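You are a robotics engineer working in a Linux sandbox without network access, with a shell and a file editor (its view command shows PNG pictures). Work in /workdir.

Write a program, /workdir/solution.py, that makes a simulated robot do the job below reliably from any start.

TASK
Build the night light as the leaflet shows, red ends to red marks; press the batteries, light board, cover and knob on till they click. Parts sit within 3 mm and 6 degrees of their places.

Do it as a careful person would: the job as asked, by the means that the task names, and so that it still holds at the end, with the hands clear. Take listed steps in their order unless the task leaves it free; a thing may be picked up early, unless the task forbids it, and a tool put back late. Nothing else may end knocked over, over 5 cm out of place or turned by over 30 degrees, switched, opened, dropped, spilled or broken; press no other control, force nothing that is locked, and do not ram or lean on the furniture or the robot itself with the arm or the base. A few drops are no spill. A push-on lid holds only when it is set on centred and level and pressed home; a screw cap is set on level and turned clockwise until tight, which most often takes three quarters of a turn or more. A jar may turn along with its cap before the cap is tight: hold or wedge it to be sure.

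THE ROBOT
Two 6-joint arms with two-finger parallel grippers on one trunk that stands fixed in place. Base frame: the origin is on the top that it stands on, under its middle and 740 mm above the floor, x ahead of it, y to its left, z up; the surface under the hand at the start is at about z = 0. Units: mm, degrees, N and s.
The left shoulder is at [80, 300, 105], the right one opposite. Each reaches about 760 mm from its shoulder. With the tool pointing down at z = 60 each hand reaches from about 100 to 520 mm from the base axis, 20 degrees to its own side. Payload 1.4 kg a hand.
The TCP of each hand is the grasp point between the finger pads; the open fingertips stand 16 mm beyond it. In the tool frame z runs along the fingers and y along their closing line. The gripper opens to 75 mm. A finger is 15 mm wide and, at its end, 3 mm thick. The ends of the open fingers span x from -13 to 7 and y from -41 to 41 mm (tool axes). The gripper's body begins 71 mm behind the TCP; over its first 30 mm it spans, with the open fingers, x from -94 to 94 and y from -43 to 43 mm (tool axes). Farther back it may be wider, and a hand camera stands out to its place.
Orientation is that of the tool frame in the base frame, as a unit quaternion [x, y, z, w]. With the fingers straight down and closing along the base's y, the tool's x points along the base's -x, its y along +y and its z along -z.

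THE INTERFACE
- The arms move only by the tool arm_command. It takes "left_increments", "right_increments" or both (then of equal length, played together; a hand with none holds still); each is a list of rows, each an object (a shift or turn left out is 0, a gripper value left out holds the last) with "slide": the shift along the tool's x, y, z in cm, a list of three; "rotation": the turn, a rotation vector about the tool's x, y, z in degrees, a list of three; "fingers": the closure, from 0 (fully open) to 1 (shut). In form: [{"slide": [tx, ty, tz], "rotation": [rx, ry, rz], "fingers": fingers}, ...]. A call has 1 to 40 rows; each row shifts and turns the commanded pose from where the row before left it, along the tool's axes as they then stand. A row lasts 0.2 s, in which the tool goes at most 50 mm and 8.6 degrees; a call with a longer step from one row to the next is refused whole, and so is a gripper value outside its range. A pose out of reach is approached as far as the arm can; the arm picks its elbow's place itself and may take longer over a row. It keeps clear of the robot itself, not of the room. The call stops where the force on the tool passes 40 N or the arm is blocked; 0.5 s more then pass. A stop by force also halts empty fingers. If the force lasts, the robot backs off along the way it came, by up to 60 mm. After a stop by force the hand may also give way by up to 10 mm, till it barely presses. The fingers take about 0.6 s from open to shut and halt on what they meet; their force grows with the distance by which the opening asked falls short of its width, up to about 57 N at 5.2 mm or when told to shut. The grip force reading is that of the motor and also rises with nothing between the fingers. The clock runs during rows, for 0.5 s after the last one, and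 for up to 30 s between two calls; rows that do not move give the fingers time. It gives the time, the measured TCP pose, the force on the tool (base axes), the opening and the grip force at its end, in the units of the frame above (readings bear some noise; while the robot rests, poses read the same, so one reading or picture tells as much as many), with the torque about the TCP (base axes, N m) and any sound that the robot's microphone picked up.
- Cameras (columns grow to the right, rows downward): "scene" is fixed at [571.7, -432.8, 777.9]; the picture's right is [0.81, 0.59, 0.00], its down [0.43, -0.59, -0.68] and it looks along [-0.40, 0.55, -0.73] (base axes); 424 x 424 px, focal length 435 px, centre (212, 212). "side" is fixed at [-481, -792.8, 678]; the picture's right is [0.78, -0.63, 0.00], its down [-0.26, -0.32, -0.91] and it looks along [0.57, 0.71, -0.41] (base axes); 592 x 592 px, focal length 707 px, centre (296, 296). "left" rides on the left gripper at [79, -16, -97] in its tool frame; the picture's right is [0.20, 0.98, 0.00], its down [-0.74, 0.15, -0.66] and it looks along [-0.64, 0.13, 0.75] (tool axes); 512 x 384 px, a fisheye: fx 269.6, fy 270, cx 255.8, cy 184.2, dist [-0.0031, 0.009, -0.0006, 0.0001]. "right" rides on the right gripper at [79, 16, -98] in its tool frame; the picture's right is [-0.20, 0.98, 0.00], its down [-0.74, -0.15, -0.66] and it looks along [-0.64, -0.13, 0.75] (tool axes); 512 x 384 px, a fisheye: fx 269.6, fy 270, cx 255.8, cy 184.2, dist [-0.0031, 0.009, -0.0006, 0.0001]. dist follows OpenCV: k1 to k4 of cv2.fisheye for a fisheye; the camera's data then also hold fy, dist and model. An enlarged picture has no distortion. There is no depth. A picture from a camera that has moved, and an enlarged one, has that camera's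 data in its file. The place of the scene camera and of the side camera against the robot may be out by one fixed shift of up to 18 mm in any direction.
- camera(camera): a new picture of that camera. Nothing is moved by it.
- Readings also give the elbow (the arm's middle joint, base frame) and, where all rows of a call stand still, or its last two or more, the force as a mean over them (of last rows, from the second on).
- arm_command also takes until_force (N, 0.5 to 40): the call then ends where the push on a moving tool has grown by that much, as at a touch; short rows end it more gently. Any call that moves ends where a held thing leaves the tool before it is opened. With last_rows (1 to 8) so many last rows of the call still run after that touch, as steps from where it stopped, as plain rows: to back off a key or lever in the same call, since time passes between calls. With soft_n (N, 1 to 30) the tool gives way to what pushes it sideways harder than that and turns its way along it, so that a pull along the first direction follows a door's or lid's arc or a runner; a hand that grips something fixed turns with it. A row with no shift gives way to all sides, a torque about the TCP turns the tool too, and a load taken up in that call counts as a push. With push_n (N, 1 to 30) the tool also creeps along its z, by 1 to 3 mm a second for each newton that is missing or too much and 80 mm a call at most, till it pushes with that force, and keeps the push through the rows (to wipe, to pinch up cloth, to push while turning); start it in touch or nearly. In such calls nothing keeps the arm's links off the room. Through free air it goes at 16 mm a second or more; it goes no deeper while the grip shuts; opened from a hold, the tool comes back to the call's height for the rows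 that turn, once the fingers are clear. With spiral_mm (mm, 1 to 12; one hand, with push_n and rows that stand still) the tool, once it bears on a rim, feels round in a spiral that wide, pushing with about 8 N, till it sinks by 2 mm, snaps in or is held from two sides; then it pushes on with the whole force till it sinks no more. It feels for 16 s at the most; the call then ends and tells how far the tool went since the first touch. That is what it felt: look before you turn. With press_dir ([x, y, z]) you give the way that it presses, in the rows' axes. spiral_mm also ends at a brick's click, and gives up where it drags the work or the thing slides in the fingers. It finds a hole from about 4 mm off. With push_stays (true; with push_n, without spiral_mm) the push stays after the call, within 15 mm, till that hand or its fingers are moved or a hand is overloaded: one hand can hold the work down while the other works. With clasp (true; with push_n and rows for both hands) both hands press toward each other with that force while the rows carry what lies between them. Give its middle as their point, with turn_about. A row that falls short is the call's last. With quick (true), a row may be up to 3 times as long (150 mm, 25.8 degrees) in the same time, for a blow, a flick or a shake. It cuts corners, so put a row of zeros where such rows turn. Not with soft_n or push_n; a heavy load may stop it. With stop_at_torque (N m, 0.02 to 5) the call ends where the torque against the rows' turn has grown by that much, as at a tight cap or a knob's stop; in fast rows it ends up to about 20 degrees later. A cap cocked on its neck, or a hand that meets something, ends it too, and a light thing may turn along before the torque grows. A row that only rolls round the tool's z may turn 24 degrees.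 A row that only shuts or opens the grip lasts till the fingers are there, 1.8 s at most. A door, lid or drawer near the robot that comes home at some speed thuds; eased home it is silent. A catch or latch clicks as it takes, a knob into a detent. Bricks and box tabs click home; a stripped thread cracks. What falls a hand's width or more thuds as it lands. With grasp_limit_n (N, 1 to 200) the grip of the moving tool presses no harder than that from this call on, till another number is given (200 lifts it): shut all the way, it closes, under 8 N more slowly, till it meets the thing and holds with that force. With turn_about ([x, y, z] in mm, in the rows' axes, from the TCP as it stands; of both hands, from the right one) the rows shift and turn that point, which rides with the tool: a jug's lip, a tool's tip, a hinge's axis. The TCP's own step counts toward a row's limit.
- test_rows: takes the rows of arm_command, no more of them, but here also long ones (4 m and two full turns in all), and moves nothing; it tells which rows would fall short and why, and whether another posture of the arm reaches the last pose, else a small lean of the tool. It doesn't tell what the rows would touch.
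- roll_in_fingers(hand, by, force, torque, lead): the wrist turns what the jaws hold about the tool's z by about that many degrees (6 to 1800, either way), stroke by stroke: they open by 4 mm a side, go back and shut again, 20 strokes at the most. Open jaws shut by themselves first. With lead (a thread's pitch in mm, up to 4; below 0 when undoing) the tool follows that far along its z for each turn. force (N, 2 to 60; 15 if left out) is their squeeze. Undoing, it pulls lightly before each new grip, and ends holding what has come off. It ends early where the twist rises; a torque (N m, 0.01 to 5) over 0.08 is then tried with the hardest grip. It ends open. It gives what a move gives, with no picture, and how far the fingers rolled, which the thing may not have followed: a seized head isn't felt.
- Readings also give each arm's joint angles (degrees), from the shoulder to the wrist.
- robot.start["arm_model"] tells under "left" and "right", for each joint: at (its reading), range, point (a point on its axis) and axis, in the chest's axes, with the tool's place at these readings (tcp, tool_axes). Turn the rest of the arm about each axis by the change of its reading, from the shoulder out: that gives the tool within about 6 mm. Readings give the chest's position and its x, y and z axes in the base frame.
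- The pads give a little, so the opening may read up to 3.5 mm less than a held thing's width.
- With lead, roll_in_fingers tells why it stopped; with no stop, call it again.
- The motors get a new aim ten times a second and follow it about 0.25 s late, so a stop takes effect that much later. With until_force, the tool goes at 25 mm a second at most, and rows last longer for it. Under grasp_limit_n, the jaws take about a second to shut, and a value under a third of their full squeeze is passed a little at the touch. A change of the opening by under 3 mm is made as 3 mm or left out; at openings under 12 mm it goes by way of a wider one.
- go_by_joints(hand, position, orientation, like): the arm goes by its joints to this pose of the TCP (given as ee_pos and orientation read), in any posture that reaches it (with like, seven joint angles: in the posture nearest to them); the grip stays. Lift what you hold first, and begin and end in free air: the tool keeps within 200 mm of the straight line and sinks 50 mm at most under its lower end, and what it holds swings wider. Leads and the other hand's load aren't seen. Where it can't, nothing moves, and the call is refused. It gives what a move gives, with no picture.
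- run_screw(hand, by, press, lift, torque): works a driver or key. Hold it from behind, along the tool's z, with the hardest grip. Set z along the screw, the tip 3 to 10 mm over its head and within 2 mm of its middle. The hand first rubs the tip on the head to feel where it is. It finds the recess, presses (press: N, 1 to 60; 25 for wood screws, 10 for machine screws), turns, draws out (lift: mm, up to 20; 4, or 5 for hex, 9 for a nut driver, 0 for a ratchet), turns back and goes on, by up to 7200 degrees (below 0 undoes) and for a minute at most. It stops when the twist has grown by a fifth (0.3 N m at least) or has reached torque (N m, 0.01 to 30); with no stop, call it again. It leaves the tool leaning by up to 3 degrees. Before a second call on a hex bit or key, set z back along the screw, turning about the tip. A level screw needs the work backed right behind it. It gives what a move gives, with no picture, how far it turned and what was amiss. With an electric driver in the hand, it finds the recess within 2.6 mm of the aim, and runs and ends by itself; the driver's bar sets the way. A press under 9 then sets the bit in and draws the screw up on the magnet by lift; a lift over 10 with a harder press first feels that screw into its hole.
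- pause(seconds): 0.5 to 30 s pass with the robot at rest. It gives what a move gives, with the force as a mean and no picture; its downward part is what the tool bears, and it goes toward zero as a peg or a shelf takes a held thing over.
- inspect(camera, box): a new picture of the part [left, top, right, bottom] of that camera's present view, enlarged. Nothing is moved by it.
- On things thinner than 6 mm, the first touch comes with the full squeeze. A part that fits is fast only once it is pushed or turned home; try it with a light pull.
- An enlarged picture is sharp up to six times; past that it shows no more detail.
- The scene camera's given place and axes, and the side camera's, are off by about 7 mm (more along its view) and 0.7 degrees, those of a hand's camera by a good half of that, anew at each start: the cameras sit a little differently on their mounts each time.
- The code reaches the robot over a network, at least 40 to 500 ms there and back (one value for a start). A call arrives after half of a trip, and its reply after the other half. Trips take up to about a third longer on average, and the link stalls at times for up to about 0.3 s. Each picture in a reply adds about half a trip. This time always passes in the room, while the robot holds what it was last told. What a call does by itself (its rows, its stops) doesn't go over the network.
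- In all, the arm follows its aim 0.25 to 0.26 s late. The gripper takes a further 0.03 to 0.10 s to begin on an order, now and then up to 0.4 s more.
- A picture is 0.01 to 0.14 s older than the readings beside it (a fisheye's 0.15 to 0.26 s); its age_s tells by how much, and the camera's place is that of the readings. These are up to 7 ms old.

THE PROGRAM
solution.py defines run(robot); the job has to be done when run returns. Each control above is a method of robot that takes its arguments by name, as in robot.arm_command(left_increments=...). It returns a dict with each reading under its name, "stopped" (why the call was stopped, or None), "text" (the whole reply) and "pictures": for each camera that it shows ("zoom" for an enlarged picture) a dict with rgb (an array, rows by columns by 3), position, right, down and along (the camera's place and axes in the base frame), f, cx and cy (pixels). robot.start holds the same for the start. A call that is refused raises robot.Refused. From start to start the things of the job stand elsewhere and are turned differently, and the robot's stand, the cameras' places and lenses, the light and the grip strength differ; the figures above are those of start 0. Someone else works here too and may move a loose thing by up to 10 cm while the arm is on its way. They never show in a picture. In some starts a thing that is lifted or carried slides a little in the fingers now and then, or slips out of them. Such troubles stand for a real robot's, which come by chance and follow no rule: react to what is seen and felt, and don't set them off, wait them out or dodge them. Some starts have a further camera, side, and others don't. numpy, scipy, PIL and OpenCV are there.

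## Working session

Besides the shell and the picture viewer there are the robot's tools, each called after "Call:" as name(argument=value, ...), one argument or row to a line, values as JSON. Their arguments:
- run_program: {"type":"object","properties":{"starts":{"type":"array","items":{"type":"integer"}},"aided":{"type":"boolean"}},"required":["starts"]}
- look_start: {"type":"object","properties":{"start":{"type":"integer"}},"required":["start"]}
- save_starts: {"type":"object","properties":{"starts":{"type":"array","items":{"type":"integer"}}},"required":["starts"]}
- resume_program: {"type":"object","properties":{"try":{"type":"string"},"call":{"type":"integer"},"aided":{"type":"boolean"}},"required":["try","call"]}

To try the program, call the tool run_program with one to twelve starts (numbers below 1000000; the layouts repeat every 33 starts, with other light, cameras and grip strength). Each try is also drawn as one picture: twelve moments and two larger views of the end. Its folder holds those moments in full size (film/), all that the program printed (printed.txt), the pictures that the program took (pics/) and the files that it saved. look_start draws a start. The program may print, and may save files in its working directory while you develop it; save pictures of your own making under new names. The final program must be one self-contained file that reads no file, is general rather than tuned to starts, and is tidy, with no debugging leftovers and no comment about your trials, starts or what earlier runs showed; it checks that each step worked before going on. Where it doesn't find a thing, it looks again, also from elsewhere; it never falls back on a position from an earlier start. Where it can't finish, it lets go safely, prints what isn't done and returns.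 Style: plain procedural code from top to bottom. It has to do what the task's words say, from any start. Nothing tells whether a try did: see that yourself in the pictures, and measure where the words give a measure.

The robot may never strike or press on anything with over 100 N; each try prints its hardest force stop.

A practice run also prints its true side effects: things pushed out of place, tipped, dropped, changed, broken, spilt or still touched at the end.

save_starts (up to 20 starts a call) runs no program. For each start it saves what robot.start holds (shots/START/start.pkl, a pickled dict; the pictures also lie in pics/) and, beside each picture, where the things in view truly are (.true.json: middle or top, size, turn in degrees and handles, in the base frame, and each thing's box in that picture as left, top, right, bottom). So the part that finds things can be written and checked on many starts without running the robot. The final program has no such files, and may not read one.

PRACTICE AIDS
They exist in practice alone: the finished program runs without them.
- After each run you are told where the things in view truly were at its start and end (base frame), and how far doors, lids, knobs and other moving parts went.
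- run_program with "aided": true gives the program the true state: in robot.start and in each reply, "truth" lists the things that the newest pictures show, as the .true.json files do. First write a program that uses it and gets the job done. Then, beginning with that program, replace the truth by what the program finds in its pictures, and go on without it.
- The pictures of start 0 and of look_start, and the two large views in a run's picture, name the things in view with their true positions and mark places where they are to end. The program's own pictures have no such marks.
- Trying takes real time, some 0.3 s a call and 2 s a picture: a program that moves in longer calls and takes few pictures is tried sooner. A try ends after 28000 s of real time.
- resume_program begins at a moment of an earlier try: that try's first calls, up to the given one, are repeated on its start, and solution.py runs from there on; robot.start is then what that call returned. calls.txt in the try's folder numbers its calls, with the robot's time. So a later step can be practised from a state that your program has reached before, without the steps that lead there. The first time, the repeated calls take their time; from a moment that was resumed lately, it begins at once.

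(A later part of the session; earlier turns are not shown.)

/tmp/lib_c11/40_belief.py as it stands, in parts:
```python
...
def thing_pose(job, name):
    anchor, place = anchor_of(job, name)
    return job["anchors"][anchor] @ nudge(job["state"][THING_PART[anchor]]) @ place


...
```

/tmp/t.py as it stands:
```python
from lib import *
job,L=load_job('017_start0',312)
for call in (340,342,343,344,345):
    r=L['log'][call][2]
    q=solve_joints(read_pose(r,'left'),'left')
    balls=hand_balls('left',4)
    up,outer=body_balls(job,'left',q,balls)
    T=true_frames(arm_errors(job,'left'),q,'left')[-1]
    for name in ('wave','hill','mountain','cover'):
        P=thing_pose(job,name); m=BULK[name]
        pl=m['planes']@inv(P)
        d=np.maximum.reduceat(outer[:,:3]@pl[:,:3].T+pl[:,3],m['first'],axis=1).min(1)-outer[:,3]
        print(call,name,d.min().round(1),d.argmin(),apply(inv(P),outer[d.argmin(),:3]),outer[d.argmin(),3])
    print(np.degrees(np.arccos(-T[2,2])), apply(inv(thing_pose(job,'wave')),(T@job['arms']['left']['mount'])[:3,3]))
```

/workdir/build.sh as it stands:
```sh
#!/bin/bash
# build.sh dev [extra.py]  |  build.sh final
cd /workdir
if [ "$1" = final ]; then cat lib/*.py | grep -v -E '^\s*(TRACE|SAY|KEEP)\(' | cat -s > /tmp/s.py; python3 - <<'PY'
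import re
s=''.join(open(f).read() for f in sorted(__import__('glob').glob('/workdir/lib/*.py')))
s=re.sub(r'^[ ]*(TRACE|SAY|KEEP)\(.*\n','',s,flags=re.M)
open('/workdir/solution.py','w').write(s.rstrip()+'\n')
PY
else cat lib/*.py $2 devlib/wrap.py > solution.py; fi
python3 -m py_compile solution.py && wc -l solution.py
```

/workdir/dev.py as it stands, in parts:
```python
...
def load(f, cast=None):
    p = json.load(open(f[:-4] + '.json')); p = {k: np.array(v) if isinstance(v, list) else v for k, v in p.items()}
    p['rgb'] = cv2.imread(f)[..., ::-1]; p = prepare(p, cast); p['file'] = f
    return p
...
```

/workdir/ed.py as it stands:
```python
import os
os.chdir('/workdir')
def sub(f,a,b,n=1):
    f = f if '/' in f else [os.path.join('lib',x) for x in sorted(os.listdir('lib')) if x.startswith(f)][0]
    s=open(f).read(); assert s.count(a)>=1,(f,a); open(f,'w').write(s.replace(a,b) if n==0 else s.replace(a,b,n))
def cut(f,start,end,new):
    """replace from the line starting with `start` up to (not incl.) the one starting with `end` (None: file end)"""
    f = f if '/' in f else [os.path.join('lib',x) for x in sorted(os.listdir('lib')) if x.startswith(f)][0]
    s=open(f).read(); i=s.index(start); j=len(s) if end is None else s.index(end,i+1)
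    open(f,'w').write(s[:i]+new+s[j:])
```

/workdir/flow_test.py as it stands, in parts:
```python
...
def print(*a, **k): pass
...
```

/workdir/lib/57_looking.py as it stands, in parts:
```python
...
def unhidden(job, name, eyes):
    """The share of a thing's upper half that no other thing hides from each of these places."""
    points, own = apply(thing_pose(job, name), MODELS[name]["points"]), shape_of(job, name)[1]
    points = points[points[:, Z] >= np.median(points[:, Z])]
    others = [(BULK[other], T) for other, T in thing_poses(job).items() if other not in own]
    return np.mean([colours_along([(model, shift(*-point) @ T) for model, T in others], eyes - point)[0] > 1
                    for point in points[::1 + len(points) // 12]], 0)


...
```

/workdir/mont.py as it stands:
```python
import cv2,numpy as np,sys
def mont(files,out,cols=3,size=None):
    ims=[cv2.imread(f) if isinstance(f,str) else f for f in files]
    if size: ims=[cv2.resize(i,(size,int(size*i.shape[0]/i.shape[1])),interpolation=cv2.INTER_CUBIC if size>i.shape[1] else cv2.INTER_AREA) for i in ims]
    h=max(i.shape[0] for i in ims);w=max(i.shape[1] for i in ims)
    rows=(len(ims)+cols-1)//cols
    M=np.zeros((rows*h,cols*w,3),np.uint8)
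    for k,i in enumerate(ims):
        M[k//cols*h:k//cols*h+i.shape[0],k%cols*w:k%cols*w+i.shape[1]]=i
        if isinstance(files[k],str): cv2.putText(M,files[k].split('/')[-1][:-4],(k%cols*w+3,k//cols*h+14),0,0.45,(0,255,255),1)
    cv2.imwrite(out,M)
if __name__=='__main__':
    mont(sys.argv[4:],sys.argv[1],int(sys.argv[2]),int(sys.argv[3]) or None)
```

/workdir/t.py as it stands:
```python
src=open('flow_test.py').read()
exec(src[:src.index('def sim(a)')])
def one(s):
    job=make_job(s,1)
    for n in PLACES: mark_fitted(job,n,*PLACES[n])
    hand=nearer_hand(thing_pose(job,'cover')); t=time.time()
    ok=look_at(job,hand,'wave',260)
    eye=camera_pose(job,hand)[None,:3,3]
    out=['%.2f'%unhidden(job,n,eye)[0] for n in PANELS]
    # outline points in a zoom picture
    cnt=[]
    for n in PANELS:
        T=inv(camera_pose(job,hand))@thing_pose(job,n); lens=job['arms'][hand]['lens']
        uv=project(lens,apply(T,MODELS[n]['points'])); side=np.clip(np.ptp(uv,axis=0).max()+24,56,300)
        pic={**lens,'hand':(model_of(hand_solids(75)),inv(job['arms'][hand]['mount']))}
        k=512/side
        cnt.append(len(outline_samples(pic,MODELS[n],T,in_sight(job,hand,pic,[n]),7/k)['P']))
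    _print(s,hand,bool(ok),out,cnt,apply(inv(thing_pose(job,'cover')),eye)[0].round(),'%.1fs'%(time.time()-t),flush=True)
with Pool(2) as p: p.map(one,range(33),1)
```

```bash
cd /workdir && python3 - <<'E'
from ed import *
sub('57','points = points[points[:, Z] >= np.median(points[:, Z])]','points = points[points[:, Z] > points[:, Z].mean()]')
E
timeout 500 python3 t.py 2>&1 | tail -34 | sort -n | awk '{print $1,$4,$5,$6,$7,$8,$9,$10,$11}' | paste - - ; (timeout 560 python3 flow_test.py all 2 2>&1 | tail -40 | sort -n | sed 's/(cover[01])//g; s/  */ /g' | cut -c1-150)
```

```text
0 ['1.00', '1.00', '1.00', '1.00'] [71, 50, 54, 22]	1 ['1.00', '1.00', '1.00', '1.00'] [72, 38, 70, 67]
2 ['1.00', '1.00', '1.00', '1.00'] [152, 51, 37, 20]	3 ['1.00', '1.00', '1.00', '1.00'] [76, 73, 70, 54]
4 ['1.00', '1.00', '1.00', '1.00'] [110, 79, 47, 14]	5 ['1.00', '1.00', '1.00', '1.00'] [112, 81, 82, 72]
6 ['1.00', '1.00', '1.00', '1.00'] [104, 75, 83, 30]	7 ['1.00', '0.91', '1.00', '1.00'] [65, 65, 73, 69]
8 ['1.00', '1.00', '1.00', '1.00'] [78, 76, 72, 63]	9 ['1.00', '1.00', '1.00', '1.00'] [62, 65, 67, 67]
10 ['1.00', '1.00', '1.00', '1.00'] [90, 68, 75, 79]	11 ['1.00', '1.00', '1.00', '1.00'] [54, 59, 66, 66]
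12 ['1.00', '1.00', '1.00', '1.00'] [126, 79, 87, 88]	13 ['1.00', '1.00', '1.00', '1.00'] [106, 76, 64, 33]
14 ['1.00', '1.00', '1.00', '1.00'] [111, 83, 84, 63]	15 ['1.00', '1.00', '1.00', '1.00'] [66, 70, 68, 50]
16 ['1.00', '1.00', '1.00', '1.00'] [37, 47, 58, 56]	17 ['1.00', '1.00', '1.00', '1.00'] [59, 68, 66, 30]
18 ['1.00', '1.00', '1.00', '1.00'] [84, 86, 59, 66]	19 ['1.00', '1.00', '1.00', '1.00'] [74, 71, 111, 70]
20 ['1.00', '1.00', '1.00', '1.00'] [103, 72, 63, 72]	21 ['1.00', '1.00', '1.00', '1.00'] [54, 68, 73, 21]
22 ['1.00', '1.00', '1.00', '1.00'] [75, 62, 69, 69]	23 ['1.00', '1.00', '1.00', '1.00'] [65, 47, 76, 83]
24 ['1.00', '1.00', '1.00', '1.00'] [64, 48, 69, 60]	25 ['1.00', '1.00', '1.00', '1.00'] [64, 52, 62, 55]
26 ['1.00', '1.00', '1.00', '1.00'] [48, 73, 77, 11]	27 ['1.00', '1.00', '1.00', '1.00'] [72, 65, 67, 32]
28 ['1.00', '1.00', '1.00', '1.00'] [68, 67, 23, 59]	29 ['1.00', '1.00', '1.00', '1.00'] [102, 71, 61, 23]
30 ['1.00', '1.00', '1.00', '1.00'] [32, 44, 51, 55]	31 ['1.00', '1.00', '1.00', '1.00'] [102, 77, 81, 38]
32 ['1.00', '1.00', '1.00', '1.00'] [105, 74, 80, 78]	
 0 fir:l128 sec:l128 boa:l-62~ boa:l132 cov:l144 kno:l146 wav:l140 hil:l130 mou:l123 sun:l123 11s
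 1 fir:l131 sec:l124 boa:l132 cov:l146 kno:l146 wav:l140 hil:l136 mou:r119 sun:r120 8s
 2 fir:l109 sec:l128 boa:l127 cov:l146 kno:l141 wav:l140 hil:l136 mou:r119 sun:r120 8s
 3 fir:l-18~ fir:l131 sec:l-5~ sec:l146 boa:l112 cov:l3~ cov:l146 kno:l146 wav:l140 hil:l133 mou:l123 sun:l114 15s
 4 fir:l131 sec:l83 boa:l3~ boa:l132 cov:l146 kno:l146 wav:r140 hil:r124 mou:l123 sun:l125 12s
 5 fir:l134 sec:l146 boa:l130 cov:l141 kno:l146 wav:l140 hil:l130 mou:l93 sun:l82 10s
 6 fir:l87 sec:r146 boa:r128 cov:l146 kno:l146 wav:r133 hil:r131 mou:r127 sun:r134 10s
 7 fir:l146 sec:l146 boa:l132 cov:l146 kno:l146 wav:l138 hil:l130 mou:l123 sun:l130 10s
 8 fir:l62 sec:r144 boa:r132 cov:r144 kno:l138 wav:r140 hil:r130 mou:r123 sun:r138 8s
 9 fir:l3~ fir:l133 sec:r136 boa:l1~ boa:r133 cov:r144 kno:l134 wav:r140 hil:r136 mou:r120 sun:r113 12s
10 fir:l134 sec:l146 boa:l3~ boa:l132 cov:l128 kno:l146 wav:l140 hil:l136 mou:l134 sun:l141 9s
11 fir:l146 sec:l128 boa:l133 cov:l146 kno:l146 wav:r140 hil:r133 mou:r123 sun:r138 9s
12 fir:l134 sec:r75 boa:r132 cov:r146 kno:r146 wav:r140 hil:r136 mou:r134 sun:r133 9s
13 fir:l120 sec:r144 boa:l-2~ boa:r132 cov:r141 kno:r138 wav:r140 hil:r136 mou:r127 sun:r130 12s
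14 fir:r146 sec:r141 boa:r132 cov:r146 kno:l136 wav:r140 hil:r136 mou:r132 sun:r127 9s
15 fir:l-76~ fir:l143 sec:l134 boa:l-1940 Tl boa:l-98~ boa:l132 cov:l144 kno:l146 wav:l140 hil:l130 mou:l123 sun:l134 11s
16 fir:l133 sec:l-7~ sec:l146 boa:r130 cov:l146 kno:l146 wav:r140 hil:r120 mou:l109 sun:l92 12s
17 fir:l3~ fir:r144 sec:l3~ sec:r128 boa:r132 cov:r146 kno:l125 wav:r140 hil:r136 mou:r120 sun:r106 16s
18 fir:l139 sec:l130 boa:l-9~ boa:l130 cov:l141 kno:l146 wav:l138 hil:l130 mou:l108 sun:l68 8s
19 fir:l114 sec:l133 boa:r128 cov:l146 kno:l146 wav:r140 hil:r136 mou:r133 sun:r120 9s
20 fir:r126 sec:l120 boa:r87 cov:r146 kno:r144 wav:r140 hil:r136 mou:r130 sun:r117 9s
21 fir:r143 sec:l141 boa:r132 cov:r146 kno:l146 wav:r140 hil:r136 mou:r131 sun:r116 9s
22 fir:r141 sec:r104 boa:r86 cov:r146 kno:l107 wav:r140 hil:r133 mou:r123 sun:r138 10s
23 fir:l136 sec:r135 boa:l116 cov:r146 kno:r146 wav:r140 hil:r136 mou:r124 sun:r129 10s
24 fir:l116 sec:l146 boa:l-13~ boa:l132 cov:l146 kno:l146 wav:l140 hil:l128 mou:r103 sun:r106 8s
25 fir:l84 sec:l146 boa:l132 cov:l136 kno:l146 wav:r140 hil:r130 mou:r123 sun:r138 9s
26 fir:l146 sec:l138 boa:l132 cov:l144 kno:l142 wav:r140 hil:r130 mou:r122 sun:r131 10s
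27 fir:r112 sec:l134 boa:r-2~ boa:r130 cov:l101 kno:r141 wav:r140 hil:r136 mou:r130 sun:r118 11s
28 fir:l3~ fir:l137 sec:l115 boa:l132 cov:l146 kno:l146 wav:l140 hil:l130 mou:l123 sun:l138 14s
29 fir:l134 sec:r146 boa:r126 cov:r145 kno:r146 wav:r140 hil:r119 mou:r70 (rack1) mou:r69 sun:l73 10s
30 fir:l130 sec:r13 boa:l125 cov:r113 kno:l146 wav:r140 hil:r134 mou:l109 sun:r91 10s
31 fir:l124 sec:l-5~ sec:l130 boa:l132 cov:l146 kno:l146 wav:l140 hil:l136 mou:l123 sun:l136 12s
32 fir:l99 sec:l132 boa:l130 cov:l144 kno:l146 wav:r140 hil:r130 mou:l123 sun:r127 9s
```

```bash
cd /workdir && echo 87; grep -E "=====|rack|SETBACK|closed|found" runs/041_start87/said.txt | sed -n '/===== wave/,$p' | cut -c1-140; echo 88; sed -n '/===== cover/,/===== knob/p' runs/041_start88/said.txt | cut -c1-150 | head -28; echo 90;  sed -n '/===== board/,/halt/p' runs/041_start90/said.txt | cut -c1-150 | head -14; echo 92; sed -n '/===== cover/,/held cover/p' runs/041_start92/said.txt | cut -c1-150 | head -14
```

```text
87
[172 389s] ===== wave right score 140 True out [0. 0. 1.] pitch 0
[175 404s]   #50 observe rack share 0.93 n 243 odd 2 moved [-2.1 -0.3  2.3  0.4 -0.2  0.1]
[177 409s] closed wave 3.2 [-0.9 -0.5  0.1 -0.2  0.4  0.3]
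[196 444s] ===== hill right score 136 True out [0. 0. 1.] pitch 0
[198 451s]   #56 observe rack share 0.76 n 238 odd 2 moved [-0.5  0.5  0.4  0.3 -0.3  0.3]
[201 457s] closed hill 3.0 [-0.8 -0.3 -0.9 -0.1 -0.1  0.2]
[217 489s] ===== mountain right score 134 True out [0. 0. 1.] pitch 0
[219 496s]   #62 UNSEEN rack share 0.51 n 123 odd -1 moved [-1.4 -1.  -7.  -1.6 -0.1  0.3]
[221 501s]   #63 observe rack share 0.79 n 221 odd 1 moved [-0.1  0.7 -0.2 -0.   0.2 -0.1]
[224 508s] closed mountain 3.1 [ 0.4  1.1  0.2 -0.2  0.1 -0.1]
[225 511s] SETBACK the mountain slipped out of the fingers
[228 516s]   #64 found 0.76 False mountain share 0.31 n 38 odd -1 moved [-1.   4.   2.4  3.9  2.2 -3.1]
[231 523s]   #65 found 0.66 False mountain share 0.30 n 25 odd -1 moved [ -4.5   4.1  -0.8   8.2  -1.4 -11.3]
[234 528s]   #66 found 0.82 False mountain share 0.40 n 56 odd -1 moved [ -1.1  10.7 -13.6   3.3   1.4   0.1]
[237 535s]   #67 found 0.79 False mountain share 0.38 n 43 odd -1 moved [-3.9  2.2 -2.7 -2.3  3.4  0.7]
[240 540s]   #68 found 0.83 False mountain share 0.26 n 40 odd -1 moved [ 0.9  5.6 -8.7 -1.7 -4.2 -4.5]
[243 546s]   #69 found 0.72 False mountain share 0.55 n 52 odd -1 moved [-24.   12.    7.4 -13.9  14.4  -2.1]
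[246 551s]   #70 found 0.79 False mountain share 0.52 n 58 odd -1 moved [-13.5  -0.5  -0.6  -1.3  -0.4  -1.5]
[249 556s]   #71 found 0.87 True mountain share 1.00 n 118 odd 0 moved [-0.9 -0.8  4.7  1.1 -0.4  0.1]
[251 563s] ===== mountain right score 121 True out [0. 0. 1.] pitch 0
[255 575s] closed mountain 3.2 [-0.4 -0.2  0.1 -0.  -0.1  0.2]
[276 614s] ===== sun right score 123 True out [0. 0. 1.] pitch 0
[278 622s]   #79 observe rack share 0.70 n 176 odd 3 moved [ 0.8  1.1 -0.1  0.5 -0.1  0.1]
[280 627s] closed sun 3.1 [-0.2  0.   0.   0.3 -0.1 -0.3]
88
[175 335s] ===== cover right score 144 True out [0. 0. 1.] pitch 5
[177 343s]   #52 observe cover share 0.97 n 394 odd 2 moved [-1.5  0.5  0.7  0.2  0.4 -0. ]
[181 350s]     unsettled [-1.6 -0.3 -1.2 -0.  -0.1 -0. ]
[182 352s] closed cover 49.1 [-0.5 -0.5 -0.3  0.1 -0.1  0.1]
[183 355s]   STOPPED stopped in row 10 (right hand): the held thing left the tool; the commanded pose is now the measured one 0.0
[183 355s] SETBACK the cover slipped out of the fingers
[186 367s]   mark cover [212.7  14.6] 0.57
[187 367s]   #53 found 0.68 True cover share 1.00 n 318 odd 1 moved [-2.5  3.9  1.5  0.3  0.5 -6.9]
[187 367s] ===== cover right score 108 True out [0. 0. 1.] pitch 35
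[190 382s]   #54 observe cover share 0.98 n 283 odd 2 moved [-1.6 -2.6 -0.3  0.   0.3  0.3]
[192 383s]   #55 observe cover share 0.99 n 299 odd 0 moved [ 0.1  0.3 -0.2  0.   0.1  0. ]
[195 390s] closed cover 48.9 [ 0.   0.7 -0.3 -0.2  0.1 -0.1]
[196 393s]   STOPPED stopped in row 11 (right hand): the held thing left the tool; the commanded pose is now the measured one 0.0
[196 393s] SETBACK the cover slipped out of the fingers
[199 405s]   mark cover [207.1  18.5] 0.56
[200 405s]   #56 found 0.62 True cover share 1.00 n 305 odd 1 moved [ 1.7  2.7  0.2  0.3  0.4 -7.1]
[200 405s] ===== cover right score 88 True out [0. 0. 1.] pitch 0
[203 422s]   #57 observe cover share 1.00 n 385 odd 2 moved [-2.9 -1.  -0.   0.1  0.3  0.1]
[207 429s] closed cover 49.1 [ 0.3 -0.  -0.8  0.2  0.1 -0.2]
[209 433s]   #58 held cover share 0.70 n 258 odd -1 moved [ 0.4  0.1  0.2  0.3  0.1 -0. ]
[211 441s]   #59 observe base share 0.88 n 100 odd 3 moved [-0.3 -1.3 -0.4  0.3  0.1  0.3]
[213 444s]   #60 held cover share 0.82 n 275 odd -1 moved [-0.4 -0.  -2.6  0.1  0.6 -0.1]
[215 450s] try cover base (0, 0) 0
[216 453s] down cover [-0.7  0.1  1.3 -0.1 -0.   0.3] [1.5 0.5 3.1]
[219 459s]   pressed 16 True [-0.2 -0.3 17.6]
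[224 468s]   #61 observe cover share 0.88 n 325 odd 0 moved [-0.3  0.3  0.3 -0.2 -0.1  0.2]
[224 468s] ===== knob left score 102 True out [0. 0. 1.] pitch 30
90
[97 175s] ===== board left score -13 False out [0. 0. 1.] pitch 25
[99 181s]   #34 observe board share 0.96 n 272 odd 3 moved [ 2.4 -2.9  2.2  0.2 -0.3  0.3]
[101 182s]   #35 observe board share 0.96 n 346 odd 0 moved [-0.3  0.2  0.4  0.2 -0.1  0. ]
[105 189s]     unsettled [ 0.7 -0.6  1.7  0.2  0.3 -0. ]
[105 189s] closed board 49.7 [ 2.6 -1.4  3.4  0.2  0.1 -0. ]
[107 192s] SETBACK the fingers missed the board
[109 195s]   mark board [512.4 598.5] 0.34
[110 195s]   #36 found 0.57 True board share 1.00 n 269 odd 2 moved [ 0.4  1.7 -1.6 -0.7 -0.4  7.9]
[110 195s] ===== board left score -61 False out [0. 0. 1.] pitch 45
[112 200s]   #37 observe board share 0.84 n 289 odd 1 moved [-1.5 -0.8  1.2  0.1  0.1  0.1]
[115 206s] closed board 35.0 [-1.1 -0.5  0.4 -0.   0.2 -0.2]
[117 208s]   #38 held board share 0.79 n 265 odd -1 moved [-0.6 -0.   0.4 -0.1 -0.  -0.2]
[117 208s] halt board [464.8 546.    0. ]
[130 228s] ===== board left score 126 True out [0. 0. 1.] pitch 10
92
[140 294s] ===== cover left score 146 True out [0. 0. 1.] pitch 0
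[142 298s]   #43 observe cover share 0.99 n 380 odd 2 moved [ 2.5  0.2  1.4 -0.3 -0.   0.1]
[145 305s] closed cover 0.0 [ 0.7 -0.1 -0.8 -0.   0.1  0.1]
[147 310s] SETBACK the fingers missed the cover
[149 312s]   mark cover [136.7  51.7] 0.55
[150 312s]   fallen cover [(0.26, array([99., 74., 84.])), (0.294, array([98., 84., 89.])), (0.247, array([132.,  54.,   9.])), (0.247, array([131.,  
[153 318s]   mark cover [133.4  53.1] 0.56
[154 318s]   #44 found 0.65 True cover share 1.00 n 365 odd 0 moved [ 1.9  1.6  0.1 -0.1 -0.  -9.4]
[154 318s] ===== cover left score 144 True out [0. 0. 1.] pitch 5
[156 329s]   #45 observe cover share 0.99 n 408 odd 0 moved [ 0.5 -0.6  0.1 -0.1 -0.1 -0. ]
[159 336s] closed cover 49.2 [ 0.3 -0.3  1.   0.1 -0.  -0.1]
[161 339s]   #46 held cover share 0.75 n 260 odd -1 moved [-0.9  0.   0.2 -0.  -0.2  0.3]
```

```bash
cd /workdir && cat > t.py <<'E'
exec(open('/workdir/lib.py').read())
L=pickle.load(open('runs/041_start87/log.pkl','rb'))
for k,v in L['jobs'].items():
    j=pickle.loads(v)
    print(k, (thing_pose(j,'rack')[:3,3]-thing_pose(j,'leaflet')[:3,3]*0).round(1), thing_pose(j,'rest')[:3,3].round(1))
E
python3 t.py; sed -n '/===== mountain right score 121/,$p' runs/041_start87/said.txt | cut -c1-150 | head -36; ls runs/041_start87/film; rm -f v/*.png; python3 mont.py v/a.png 4 420 runs/041_start87/film/0[789]* runs/041_start87/film/1*
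```

```text
(48, 'surveyed') [ 354.5 -396.1    0. ] [253.  234.9   0. ]
(48, 'pick first battery') [ 354.5 -396.1    0. ] [253.  234.9   0. ]
(76, 'pick second battery') [ 344.7 -394.2    0. ] [253.  230.1  -0. ]
(103, 'pick board') [ 342.  -393.9   -0. ] [250.6 228.8  -0. ]
(125, 'pick cover') [ 341.9 -393.1   -0. ] [250.1 228.3  -0. ]
(149, 'pick knob') [ 341.7 -393.2   -0. ] [249.5 227.9  -0. ]
(172, 'pick wave') [ 340.4 -394.5   -0. ] [251.5 227.2  -0. ]
(196, 'pick hill') [ 340.4 -392.5    0.1] [251.9 227.7  -0. ]
(217, 'pick mountain') [ 340.6 -392.1    0. ] [251.7 227.3  -0. ]
(251, 'pick mountain') [ 340.8 -392.2    0. ] [252.  227.7  -0. ]
(276, 'pick sun') [ 340.8 -391.7    0. ] [250.8 226.2  -0. ]
[251 563s] ===== mountain right score 121 True out [0. 0. 1.] pitch 0
[253 571s]   #73 observe mountain share 0.55 n 53 odd 15 moved [ 4.4 -1.3 -2.6 -0.  -1.5  0.2]
[255 575s] closed mountain 3.2 [-0.4 -0.2  0.1 -0.  -0.1  0.2]
[257 577s]   #74 held mountain share 0.64 n 49 odd -1 moved [-0.6 -0.4  0.1 -0.2  0.   0. ]
[259 587s]   #75 observe cover share 0.91 n 134 odd 0 moved [-0.4  0.2  0.  -0.1  0.1  0.1]
[260 587s]   #76 held mountain share 0.94 n 60 odd -1 moved [-1.4 -0.1  0.3  0.   0.5  0. ]
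[262 591s]   #77 observe cover share 1.00 n 152 odd 0 moved [ 0.2  0.2 -0.1 -0.1 -0.1  0.1]
[267 599s]     unsettled [ 0.5 -0.1 -0.6 -0.   0.  -0. ]
[267 599s] try mountain cover (0, 0) 1
[268 601s] down mountain [ 6.  -0.2 11.4] [0.2 1.4 0.9]
[269 603s] down mountain [ 0.6 -0.3 10.3] [1.7 0.7 0.3]
[270 605s] down mountain [-0.8  0.4  9.9] [1.9 1.1 1.1]
[271 607s] down mountain [ 0.2 -0.   6.1] [-0.6  0.   0.3]
[272 609s] down mountain [ 1.2 -0.1 -1.6] [-0.2  0.7  2. ]
[276 614s]   #78 observe mountain share 0.94 n 77 odd 1 moved [ 0.9  0.1 -1.1  0.1  0.1 -0.5]
[276 614s] ===== sun right score 123 True out [0. 0. 1.] pitch 0
[278 622s]   #79 observe rack share 0.70 n 176 odd 3 moved [ 0.8  1.1 -0.1  0.5 -0.1  0.1]
[280 627s] closed sun 3.1 [-0.2  0.   0.   0.3 -0.1 -0.3]
[282 629s]   #80 held sun share 1.00 n 90 odd -1 moved [  9.    0.1 -15.1  -0.    0.6   0. ]
[285 642s]   #81 observe cover share 0.97 n 99 odd 2 moved [ 1.4  1.1 -0.2  0.1 -0.1 -0.1]
[286 642s]   #82 held sun share 1.00 n 56 odd -1 moved [-0.   0.1 -0.2 -0.  -0.   0. ]
[288 645s]   #83 observe cover share 0.97 n 90 odd 0 moved [ 0.1  0.4  0.3  0.1 -0.1  0.1]
[292 652s] try sun cover (0, 0) 1
[293 654s] down sun [ 5.1  2.2 16.5] [-0.3  1.   4.9]
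[294 657s]  rocked sun [ 4.8  0.2 14.4] [-0.7  0.1  0.4]
[295 660s] down sun [ 0.1  0.5 11.8] [ 0.8 -0.   0.1]
[296 661s] down sun [-1.2  0.4 11.3] [ 1.2 -1.4 -1. ]
[297 663s] down sun [-0.3  0.8  6.6] [-0.2  1.   0.1]
[298 666s] down sun [ 0.2 -1.  -0.2] [-1.3 -1.3  0.1]
[302 671s]   #84 observe sun share 0.89 n 108 odd 1 moved [ 0.4 -1.  -0.7 -0.2 -0.2  0.4]
[304 677s]   #85 observe cover share 0.95 n 35 odd 4 moved [ 2.7 -0.3 -1.2 -0.3 -0.5  0.2]
[305 677s]   #86 observe wave share 1.00 n 97 odd 1 moved [ 0.4  1.5 -1.6  0.5 -0.2 -0.1]
[306 677s]   #87 observe hill share 1.00 n 76 odd 2 moved [ 0.4 -0.8 -0.9 -1.1  0.1  0.5]
[307 677s]   #88 observe mountain share 1.00 n 81 odd 1 moved [ 0.9  1.4 -0.7  0.1 -0.2 -0.4]
[308 677s]   #89 observe sun share 1.00 n 51 odd 1 moved [ 0.2  0.2 -1.1 -0.6  0.   0.5]
00_0s.png
01_24s.png
02_59s.png
03_83s.png
04_106s.png
05_162s.png
06_209s.png
07_297s.png
08_370s.png
09_457s.png
10_639s.png
11_687s.png
```

```bash
cd /workdir && ./build.sh dev && wc -l solution.py
```

```text
2325 solution.py
2325 solution.py
```

Call:
run_program(
  starts=[86,94,90,85],
  aided=true,
)

```text
start 86: the program ran to its end; ended at 567 s after 338 calls; force stops 0; side effects: none; picture: runs/042_start86/film.png
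truly, at the start (base frame, mm): lamp base middle [217.0, -178.0, 27.0], turned -60.0 degrees; wave panel middle [202.0, -355.0, 31.0], turned -110.0 degrees; hill panel middle [245.0, -371.0, 43.0], turned -110.0 degrees; mountain panel middle [288.0, -387.0, 56.0], turned -110.0 degrees; sun panel middle [330.0, -402.0, 70.0], turned -110.0 degrees; battery middle [112.0, 176.0, 7.0], turned -152.0 degrees; battery middle [239.0, 342.0, 7.0], turned 40.0 degrees; light board middle [509.0, 108.0, 8.0], turned -121.0 degrees; slotted cover middle [175.0, 29.0, 22.0], turned 10.0 degrees; dimmer knob middle [346.0, 114.0, 9.0], turned 62.0 degrees; battery rest middle [260.0, 230.0, 7.0], turned 0.0 degrees; panel rack middle [266.0, -379.0, 10.0], turned -110.0 degrees
truly, at the end (base frame, mm): lamp base middle [217.0, -178.0, 27.0], turned -59.0 degrees; wave panel middle [219.0, -177.0, 65.0], turned 121.0 degrees; hill panel middle [229.0, -171.0, 77.0], turned 121.0 degrees; mountain panel middle [238.0, -165.0, 90.0], turned -59.0 degrees; sun panel middle [248.0, -160.0, 104.0], turned -60.0 degrees; battery middle [173.0, -158.0, 28.0], turned -59.0 degrees; battery middle [213.0, -227.0, 27.0], turned -60.0 degrees; light board middle [233.0, -168.0, 24.0], turned -59.0 degrees; slotted cover middle [217.0, -178.0, 32.0], turned -59.0 degrees; dimmer knob middle [193.0, -192.0, 51.0], turned 65.0 degrees; panel rack middle [267.0, -379.0, 10.0], turned -110.0 degrees; battery rest middle [260.0, 230.0, 7.0], turned 0.0 degrees; leaflet middle [552.0, -209.0, 133.0], turned -94.0 degrees
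Trying again: the first battery is not where it was
The night light is built.
calls 338 cpu 44

start 94: the program ran to its end; ended at 693 s after 414 calls; force stops 0; side effects: none; picture: runs/042_start94/film.png
truly, at the start (base frame, mm): lamp base middle [270.0, 192.0, 27.0], turned -168.0 degrees; wave panel middle [160.0, -102.0, 31.0], turned -65.0 degrees; hill panel middle [201.0, -82.0, 43.0], turned -65.0 degrees; mountain panel middle [243.0, -63.0, 56.0], turned -65.0 degrees; sun panel middle [283.0, -44.0, 70.0], turned -65.0 degrees; battery middle [308.0, 588.0, 7.0], turned 55.0 degrees; battery middle [131.0, 175.0, 7.0], turned 87.0 degrees; light board middle [425.0, 521.0, 8.0], turned -54.0 degrees; slotted cover middle [239.0, 400.0, 22.0], turned -49.0 degrees; dimmer knob middle [18.0, 438.0, 9.0], turned 100.0 degrees; leaflet middle [498.0, 199.0, 133.0], turned -81.0 degrees; panel rack middle [222.0, -72.0, 10.0], turned -65.0 degrees; battery rest middle [210.0, 580.0, 7.0], turned 0.0 degrees
truly, at the end (base frame, mm): lamp base middle [269.0, 192.0, 27.0], turned -168.0 degrees; wave panel middle [270.0, 190.0, 65.0], turned 12.0 degrees; hill panel middle [271.0, 179.0, 77.0], turned 12.0 degrees; mountain panel middle [274.0, 169.0, 90.0], turned 12.0 degrees; sun panel middle [276.0, 158.0, 104.0], turned 12.0 degrees; battery middle [302.0, 228.0, 28.0], turned -168.0 degrees; light board middle [273.0, 174.0, 24.0], turned -168.0 degrees; slotted cover middle [269.0, 192.0, 32.0], turned -168.0 degrees; dimmer knob middle [263.0, 220.0, 51.0], turned -157.0 degrees; leaflet middle [499.0, 199.0, 133.0], turned -80.0 degrees; panel rack middle [220.0, -73.0, 10.0], turned -66.0 degrees; battery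 rest middle [210.0, 580.0, 7.0], turned 0.0 degrees
Trying again: the second battery is not where it was
Trying again: the knob is not where it was
Trying again: the sun slipped out of the fingers
The night light is built.
calls 414 cpu 69

start 90: the program ran to its end; ended at 586 s after 332 calls; force stops 0; side effects: none; picture: runs/042_start90/film.png
truly, at the start (base frame, mm): lamp base middle [391.0, 204.0, 27.0], turned 68.0 degrees; wave panel middle [211.0, 32.0, 31.0], turned -96.0 degrees; hill panel middle [257.0, 27.0, 43.0], turned -96.0 degrees; mountain panel middle [302.0, 22.0, 56.0], turned -96.0 degrees; sun panel middle [347.0, 17.0, 70.0], turned -96.0 degrees; battery middle [368.0, 613.0, 7.0], turned 27.0 degrees; battery middle [391.0, 554.0, 7.0], turned 7.0 degrees; light board middle [505.0, 597.0, 8.0], turned -4.0 degrees; slotted cover middle [272.0, 441.0, 22.0], turned 87.0 degrees; dimmer knob middle [184.0, 504.0, 9.0], turned 130.0 degrees; battery rest middle [260.0, 630.0, 7.0], turned 0.0 degrees; panel rack middle [279.0, 25.0, 10.0], turned -96.0 degrees
truly, at the end (base frame, mm): lamp base middle [391.0, 205.0, 27.0], turned 68.0 degrees; wave panel middle [389.0, 206.0, 65.0], turned 68.0 degrees; hill panel middle [379.0, 210.0, 77.0], turned -112.0 degrees; mountain panel middle [369.0, 214.0, 90.0], turned -112.0 degrees; sun panel middle [358.0, 218.0, 104.0], turned -112.0 degrees; battery middle [432.0, 232.0, 28.0], turned 68.0 degrees; battery middle [402.0, 157.0, 28.0], turned 67.0 degrees; light board middle [374.0, 212.0, 24.0], turned 69.0 degrees; slotted cover middle [391.0, 205.0, 32.0], turned 68.0 degrees; dimmer knob middle [417.0, 194.0, 51.0], turned -162.0 degrees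; panel rack middle [277.0, 25.0, 10.0], turned -96.0 degrees; battery rest middle [260.0, 630.0, 7.0], turned 0.0 degrees
The night light is built.
calls 332 cpu 41

start 85: the program ran to its end; ended at 606 s after 349 calls; force stops 0; side effects: none; picture: runs/042_start85/film.png
truly, at the start (base frame, mm): lamp base middle [236.0, -22.0, 27.0], turned 177.0 degrees; wave panel middle [305.0, -233.0, 31.0], turned -66.0 degrees; hill panel middle [347.0, -214.0, 43.0], turned -66.0 degrees; mountain panel middle [389.0, -195.0, 56.0], turned -66.0 degrees; sun panel middle [430.0, -177.0, 70.0], turned -66.0 degrees; battery middle [359.0, 404.0, 7.0], turned 71.0 degrees; battery middle [532.0, 426.0, 7.0], turned 171.0 degrees; light board middle [127.0, 129.0, 8.0], turned -101.0 degrees; slotted cover middle [332.0, 141.0, 22.0], turned 39.0 degrees; dimmer knob middle [184.0, 258.0, 9.0], turned -96.0 degrees; panel rack middle [368.0, -204.0, 10.0], turned -66.0 degrees; battery rest middle [260.0, 430.0, 7.0], turned 0.0 degrees; leaflet middle [580.0, 59.0, 133.0], turned -89.0 degrees
truly, at the end (base frame, mm): lamp base middle [236.0, -23.0, 27.0], turned 178.0 degrees; wave panel middle [236.0, -25.0, 65.0], turned -2.0 degrees; hill panel middle [235.0, -36.0, 77.0], turned -2.0 degrees; mountain panel middle [235.0, -47.0, 90.0], turned -2.0 degrees; sun panel middle [234.0, -58.0, 104.0], turned -3.0 degrees; battery middle [277.0, 4.0, 28.0], turned 177.0 degrees; battery middle [197.0, 7.0, 27.0], turned 178.0 degrees; light board middle [235.0, -42.0, 24.0], turned 177.0 degrees; slotted cover middle [236.0, -23.0, 32.0], turned 178.0 degrees; dimmer knob middle [237.0, 5.0, 51.0], turned 67.0 degrees; battery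 rest middle [260.0, 430.0, 7.0], turned 0.0 degrees; panel rack middle [367.0, -205.0, 10.0], turned -66.0 degrees
Trying again: the first battery is not where it was
The night light is built.
calls 349 cpu 45
```

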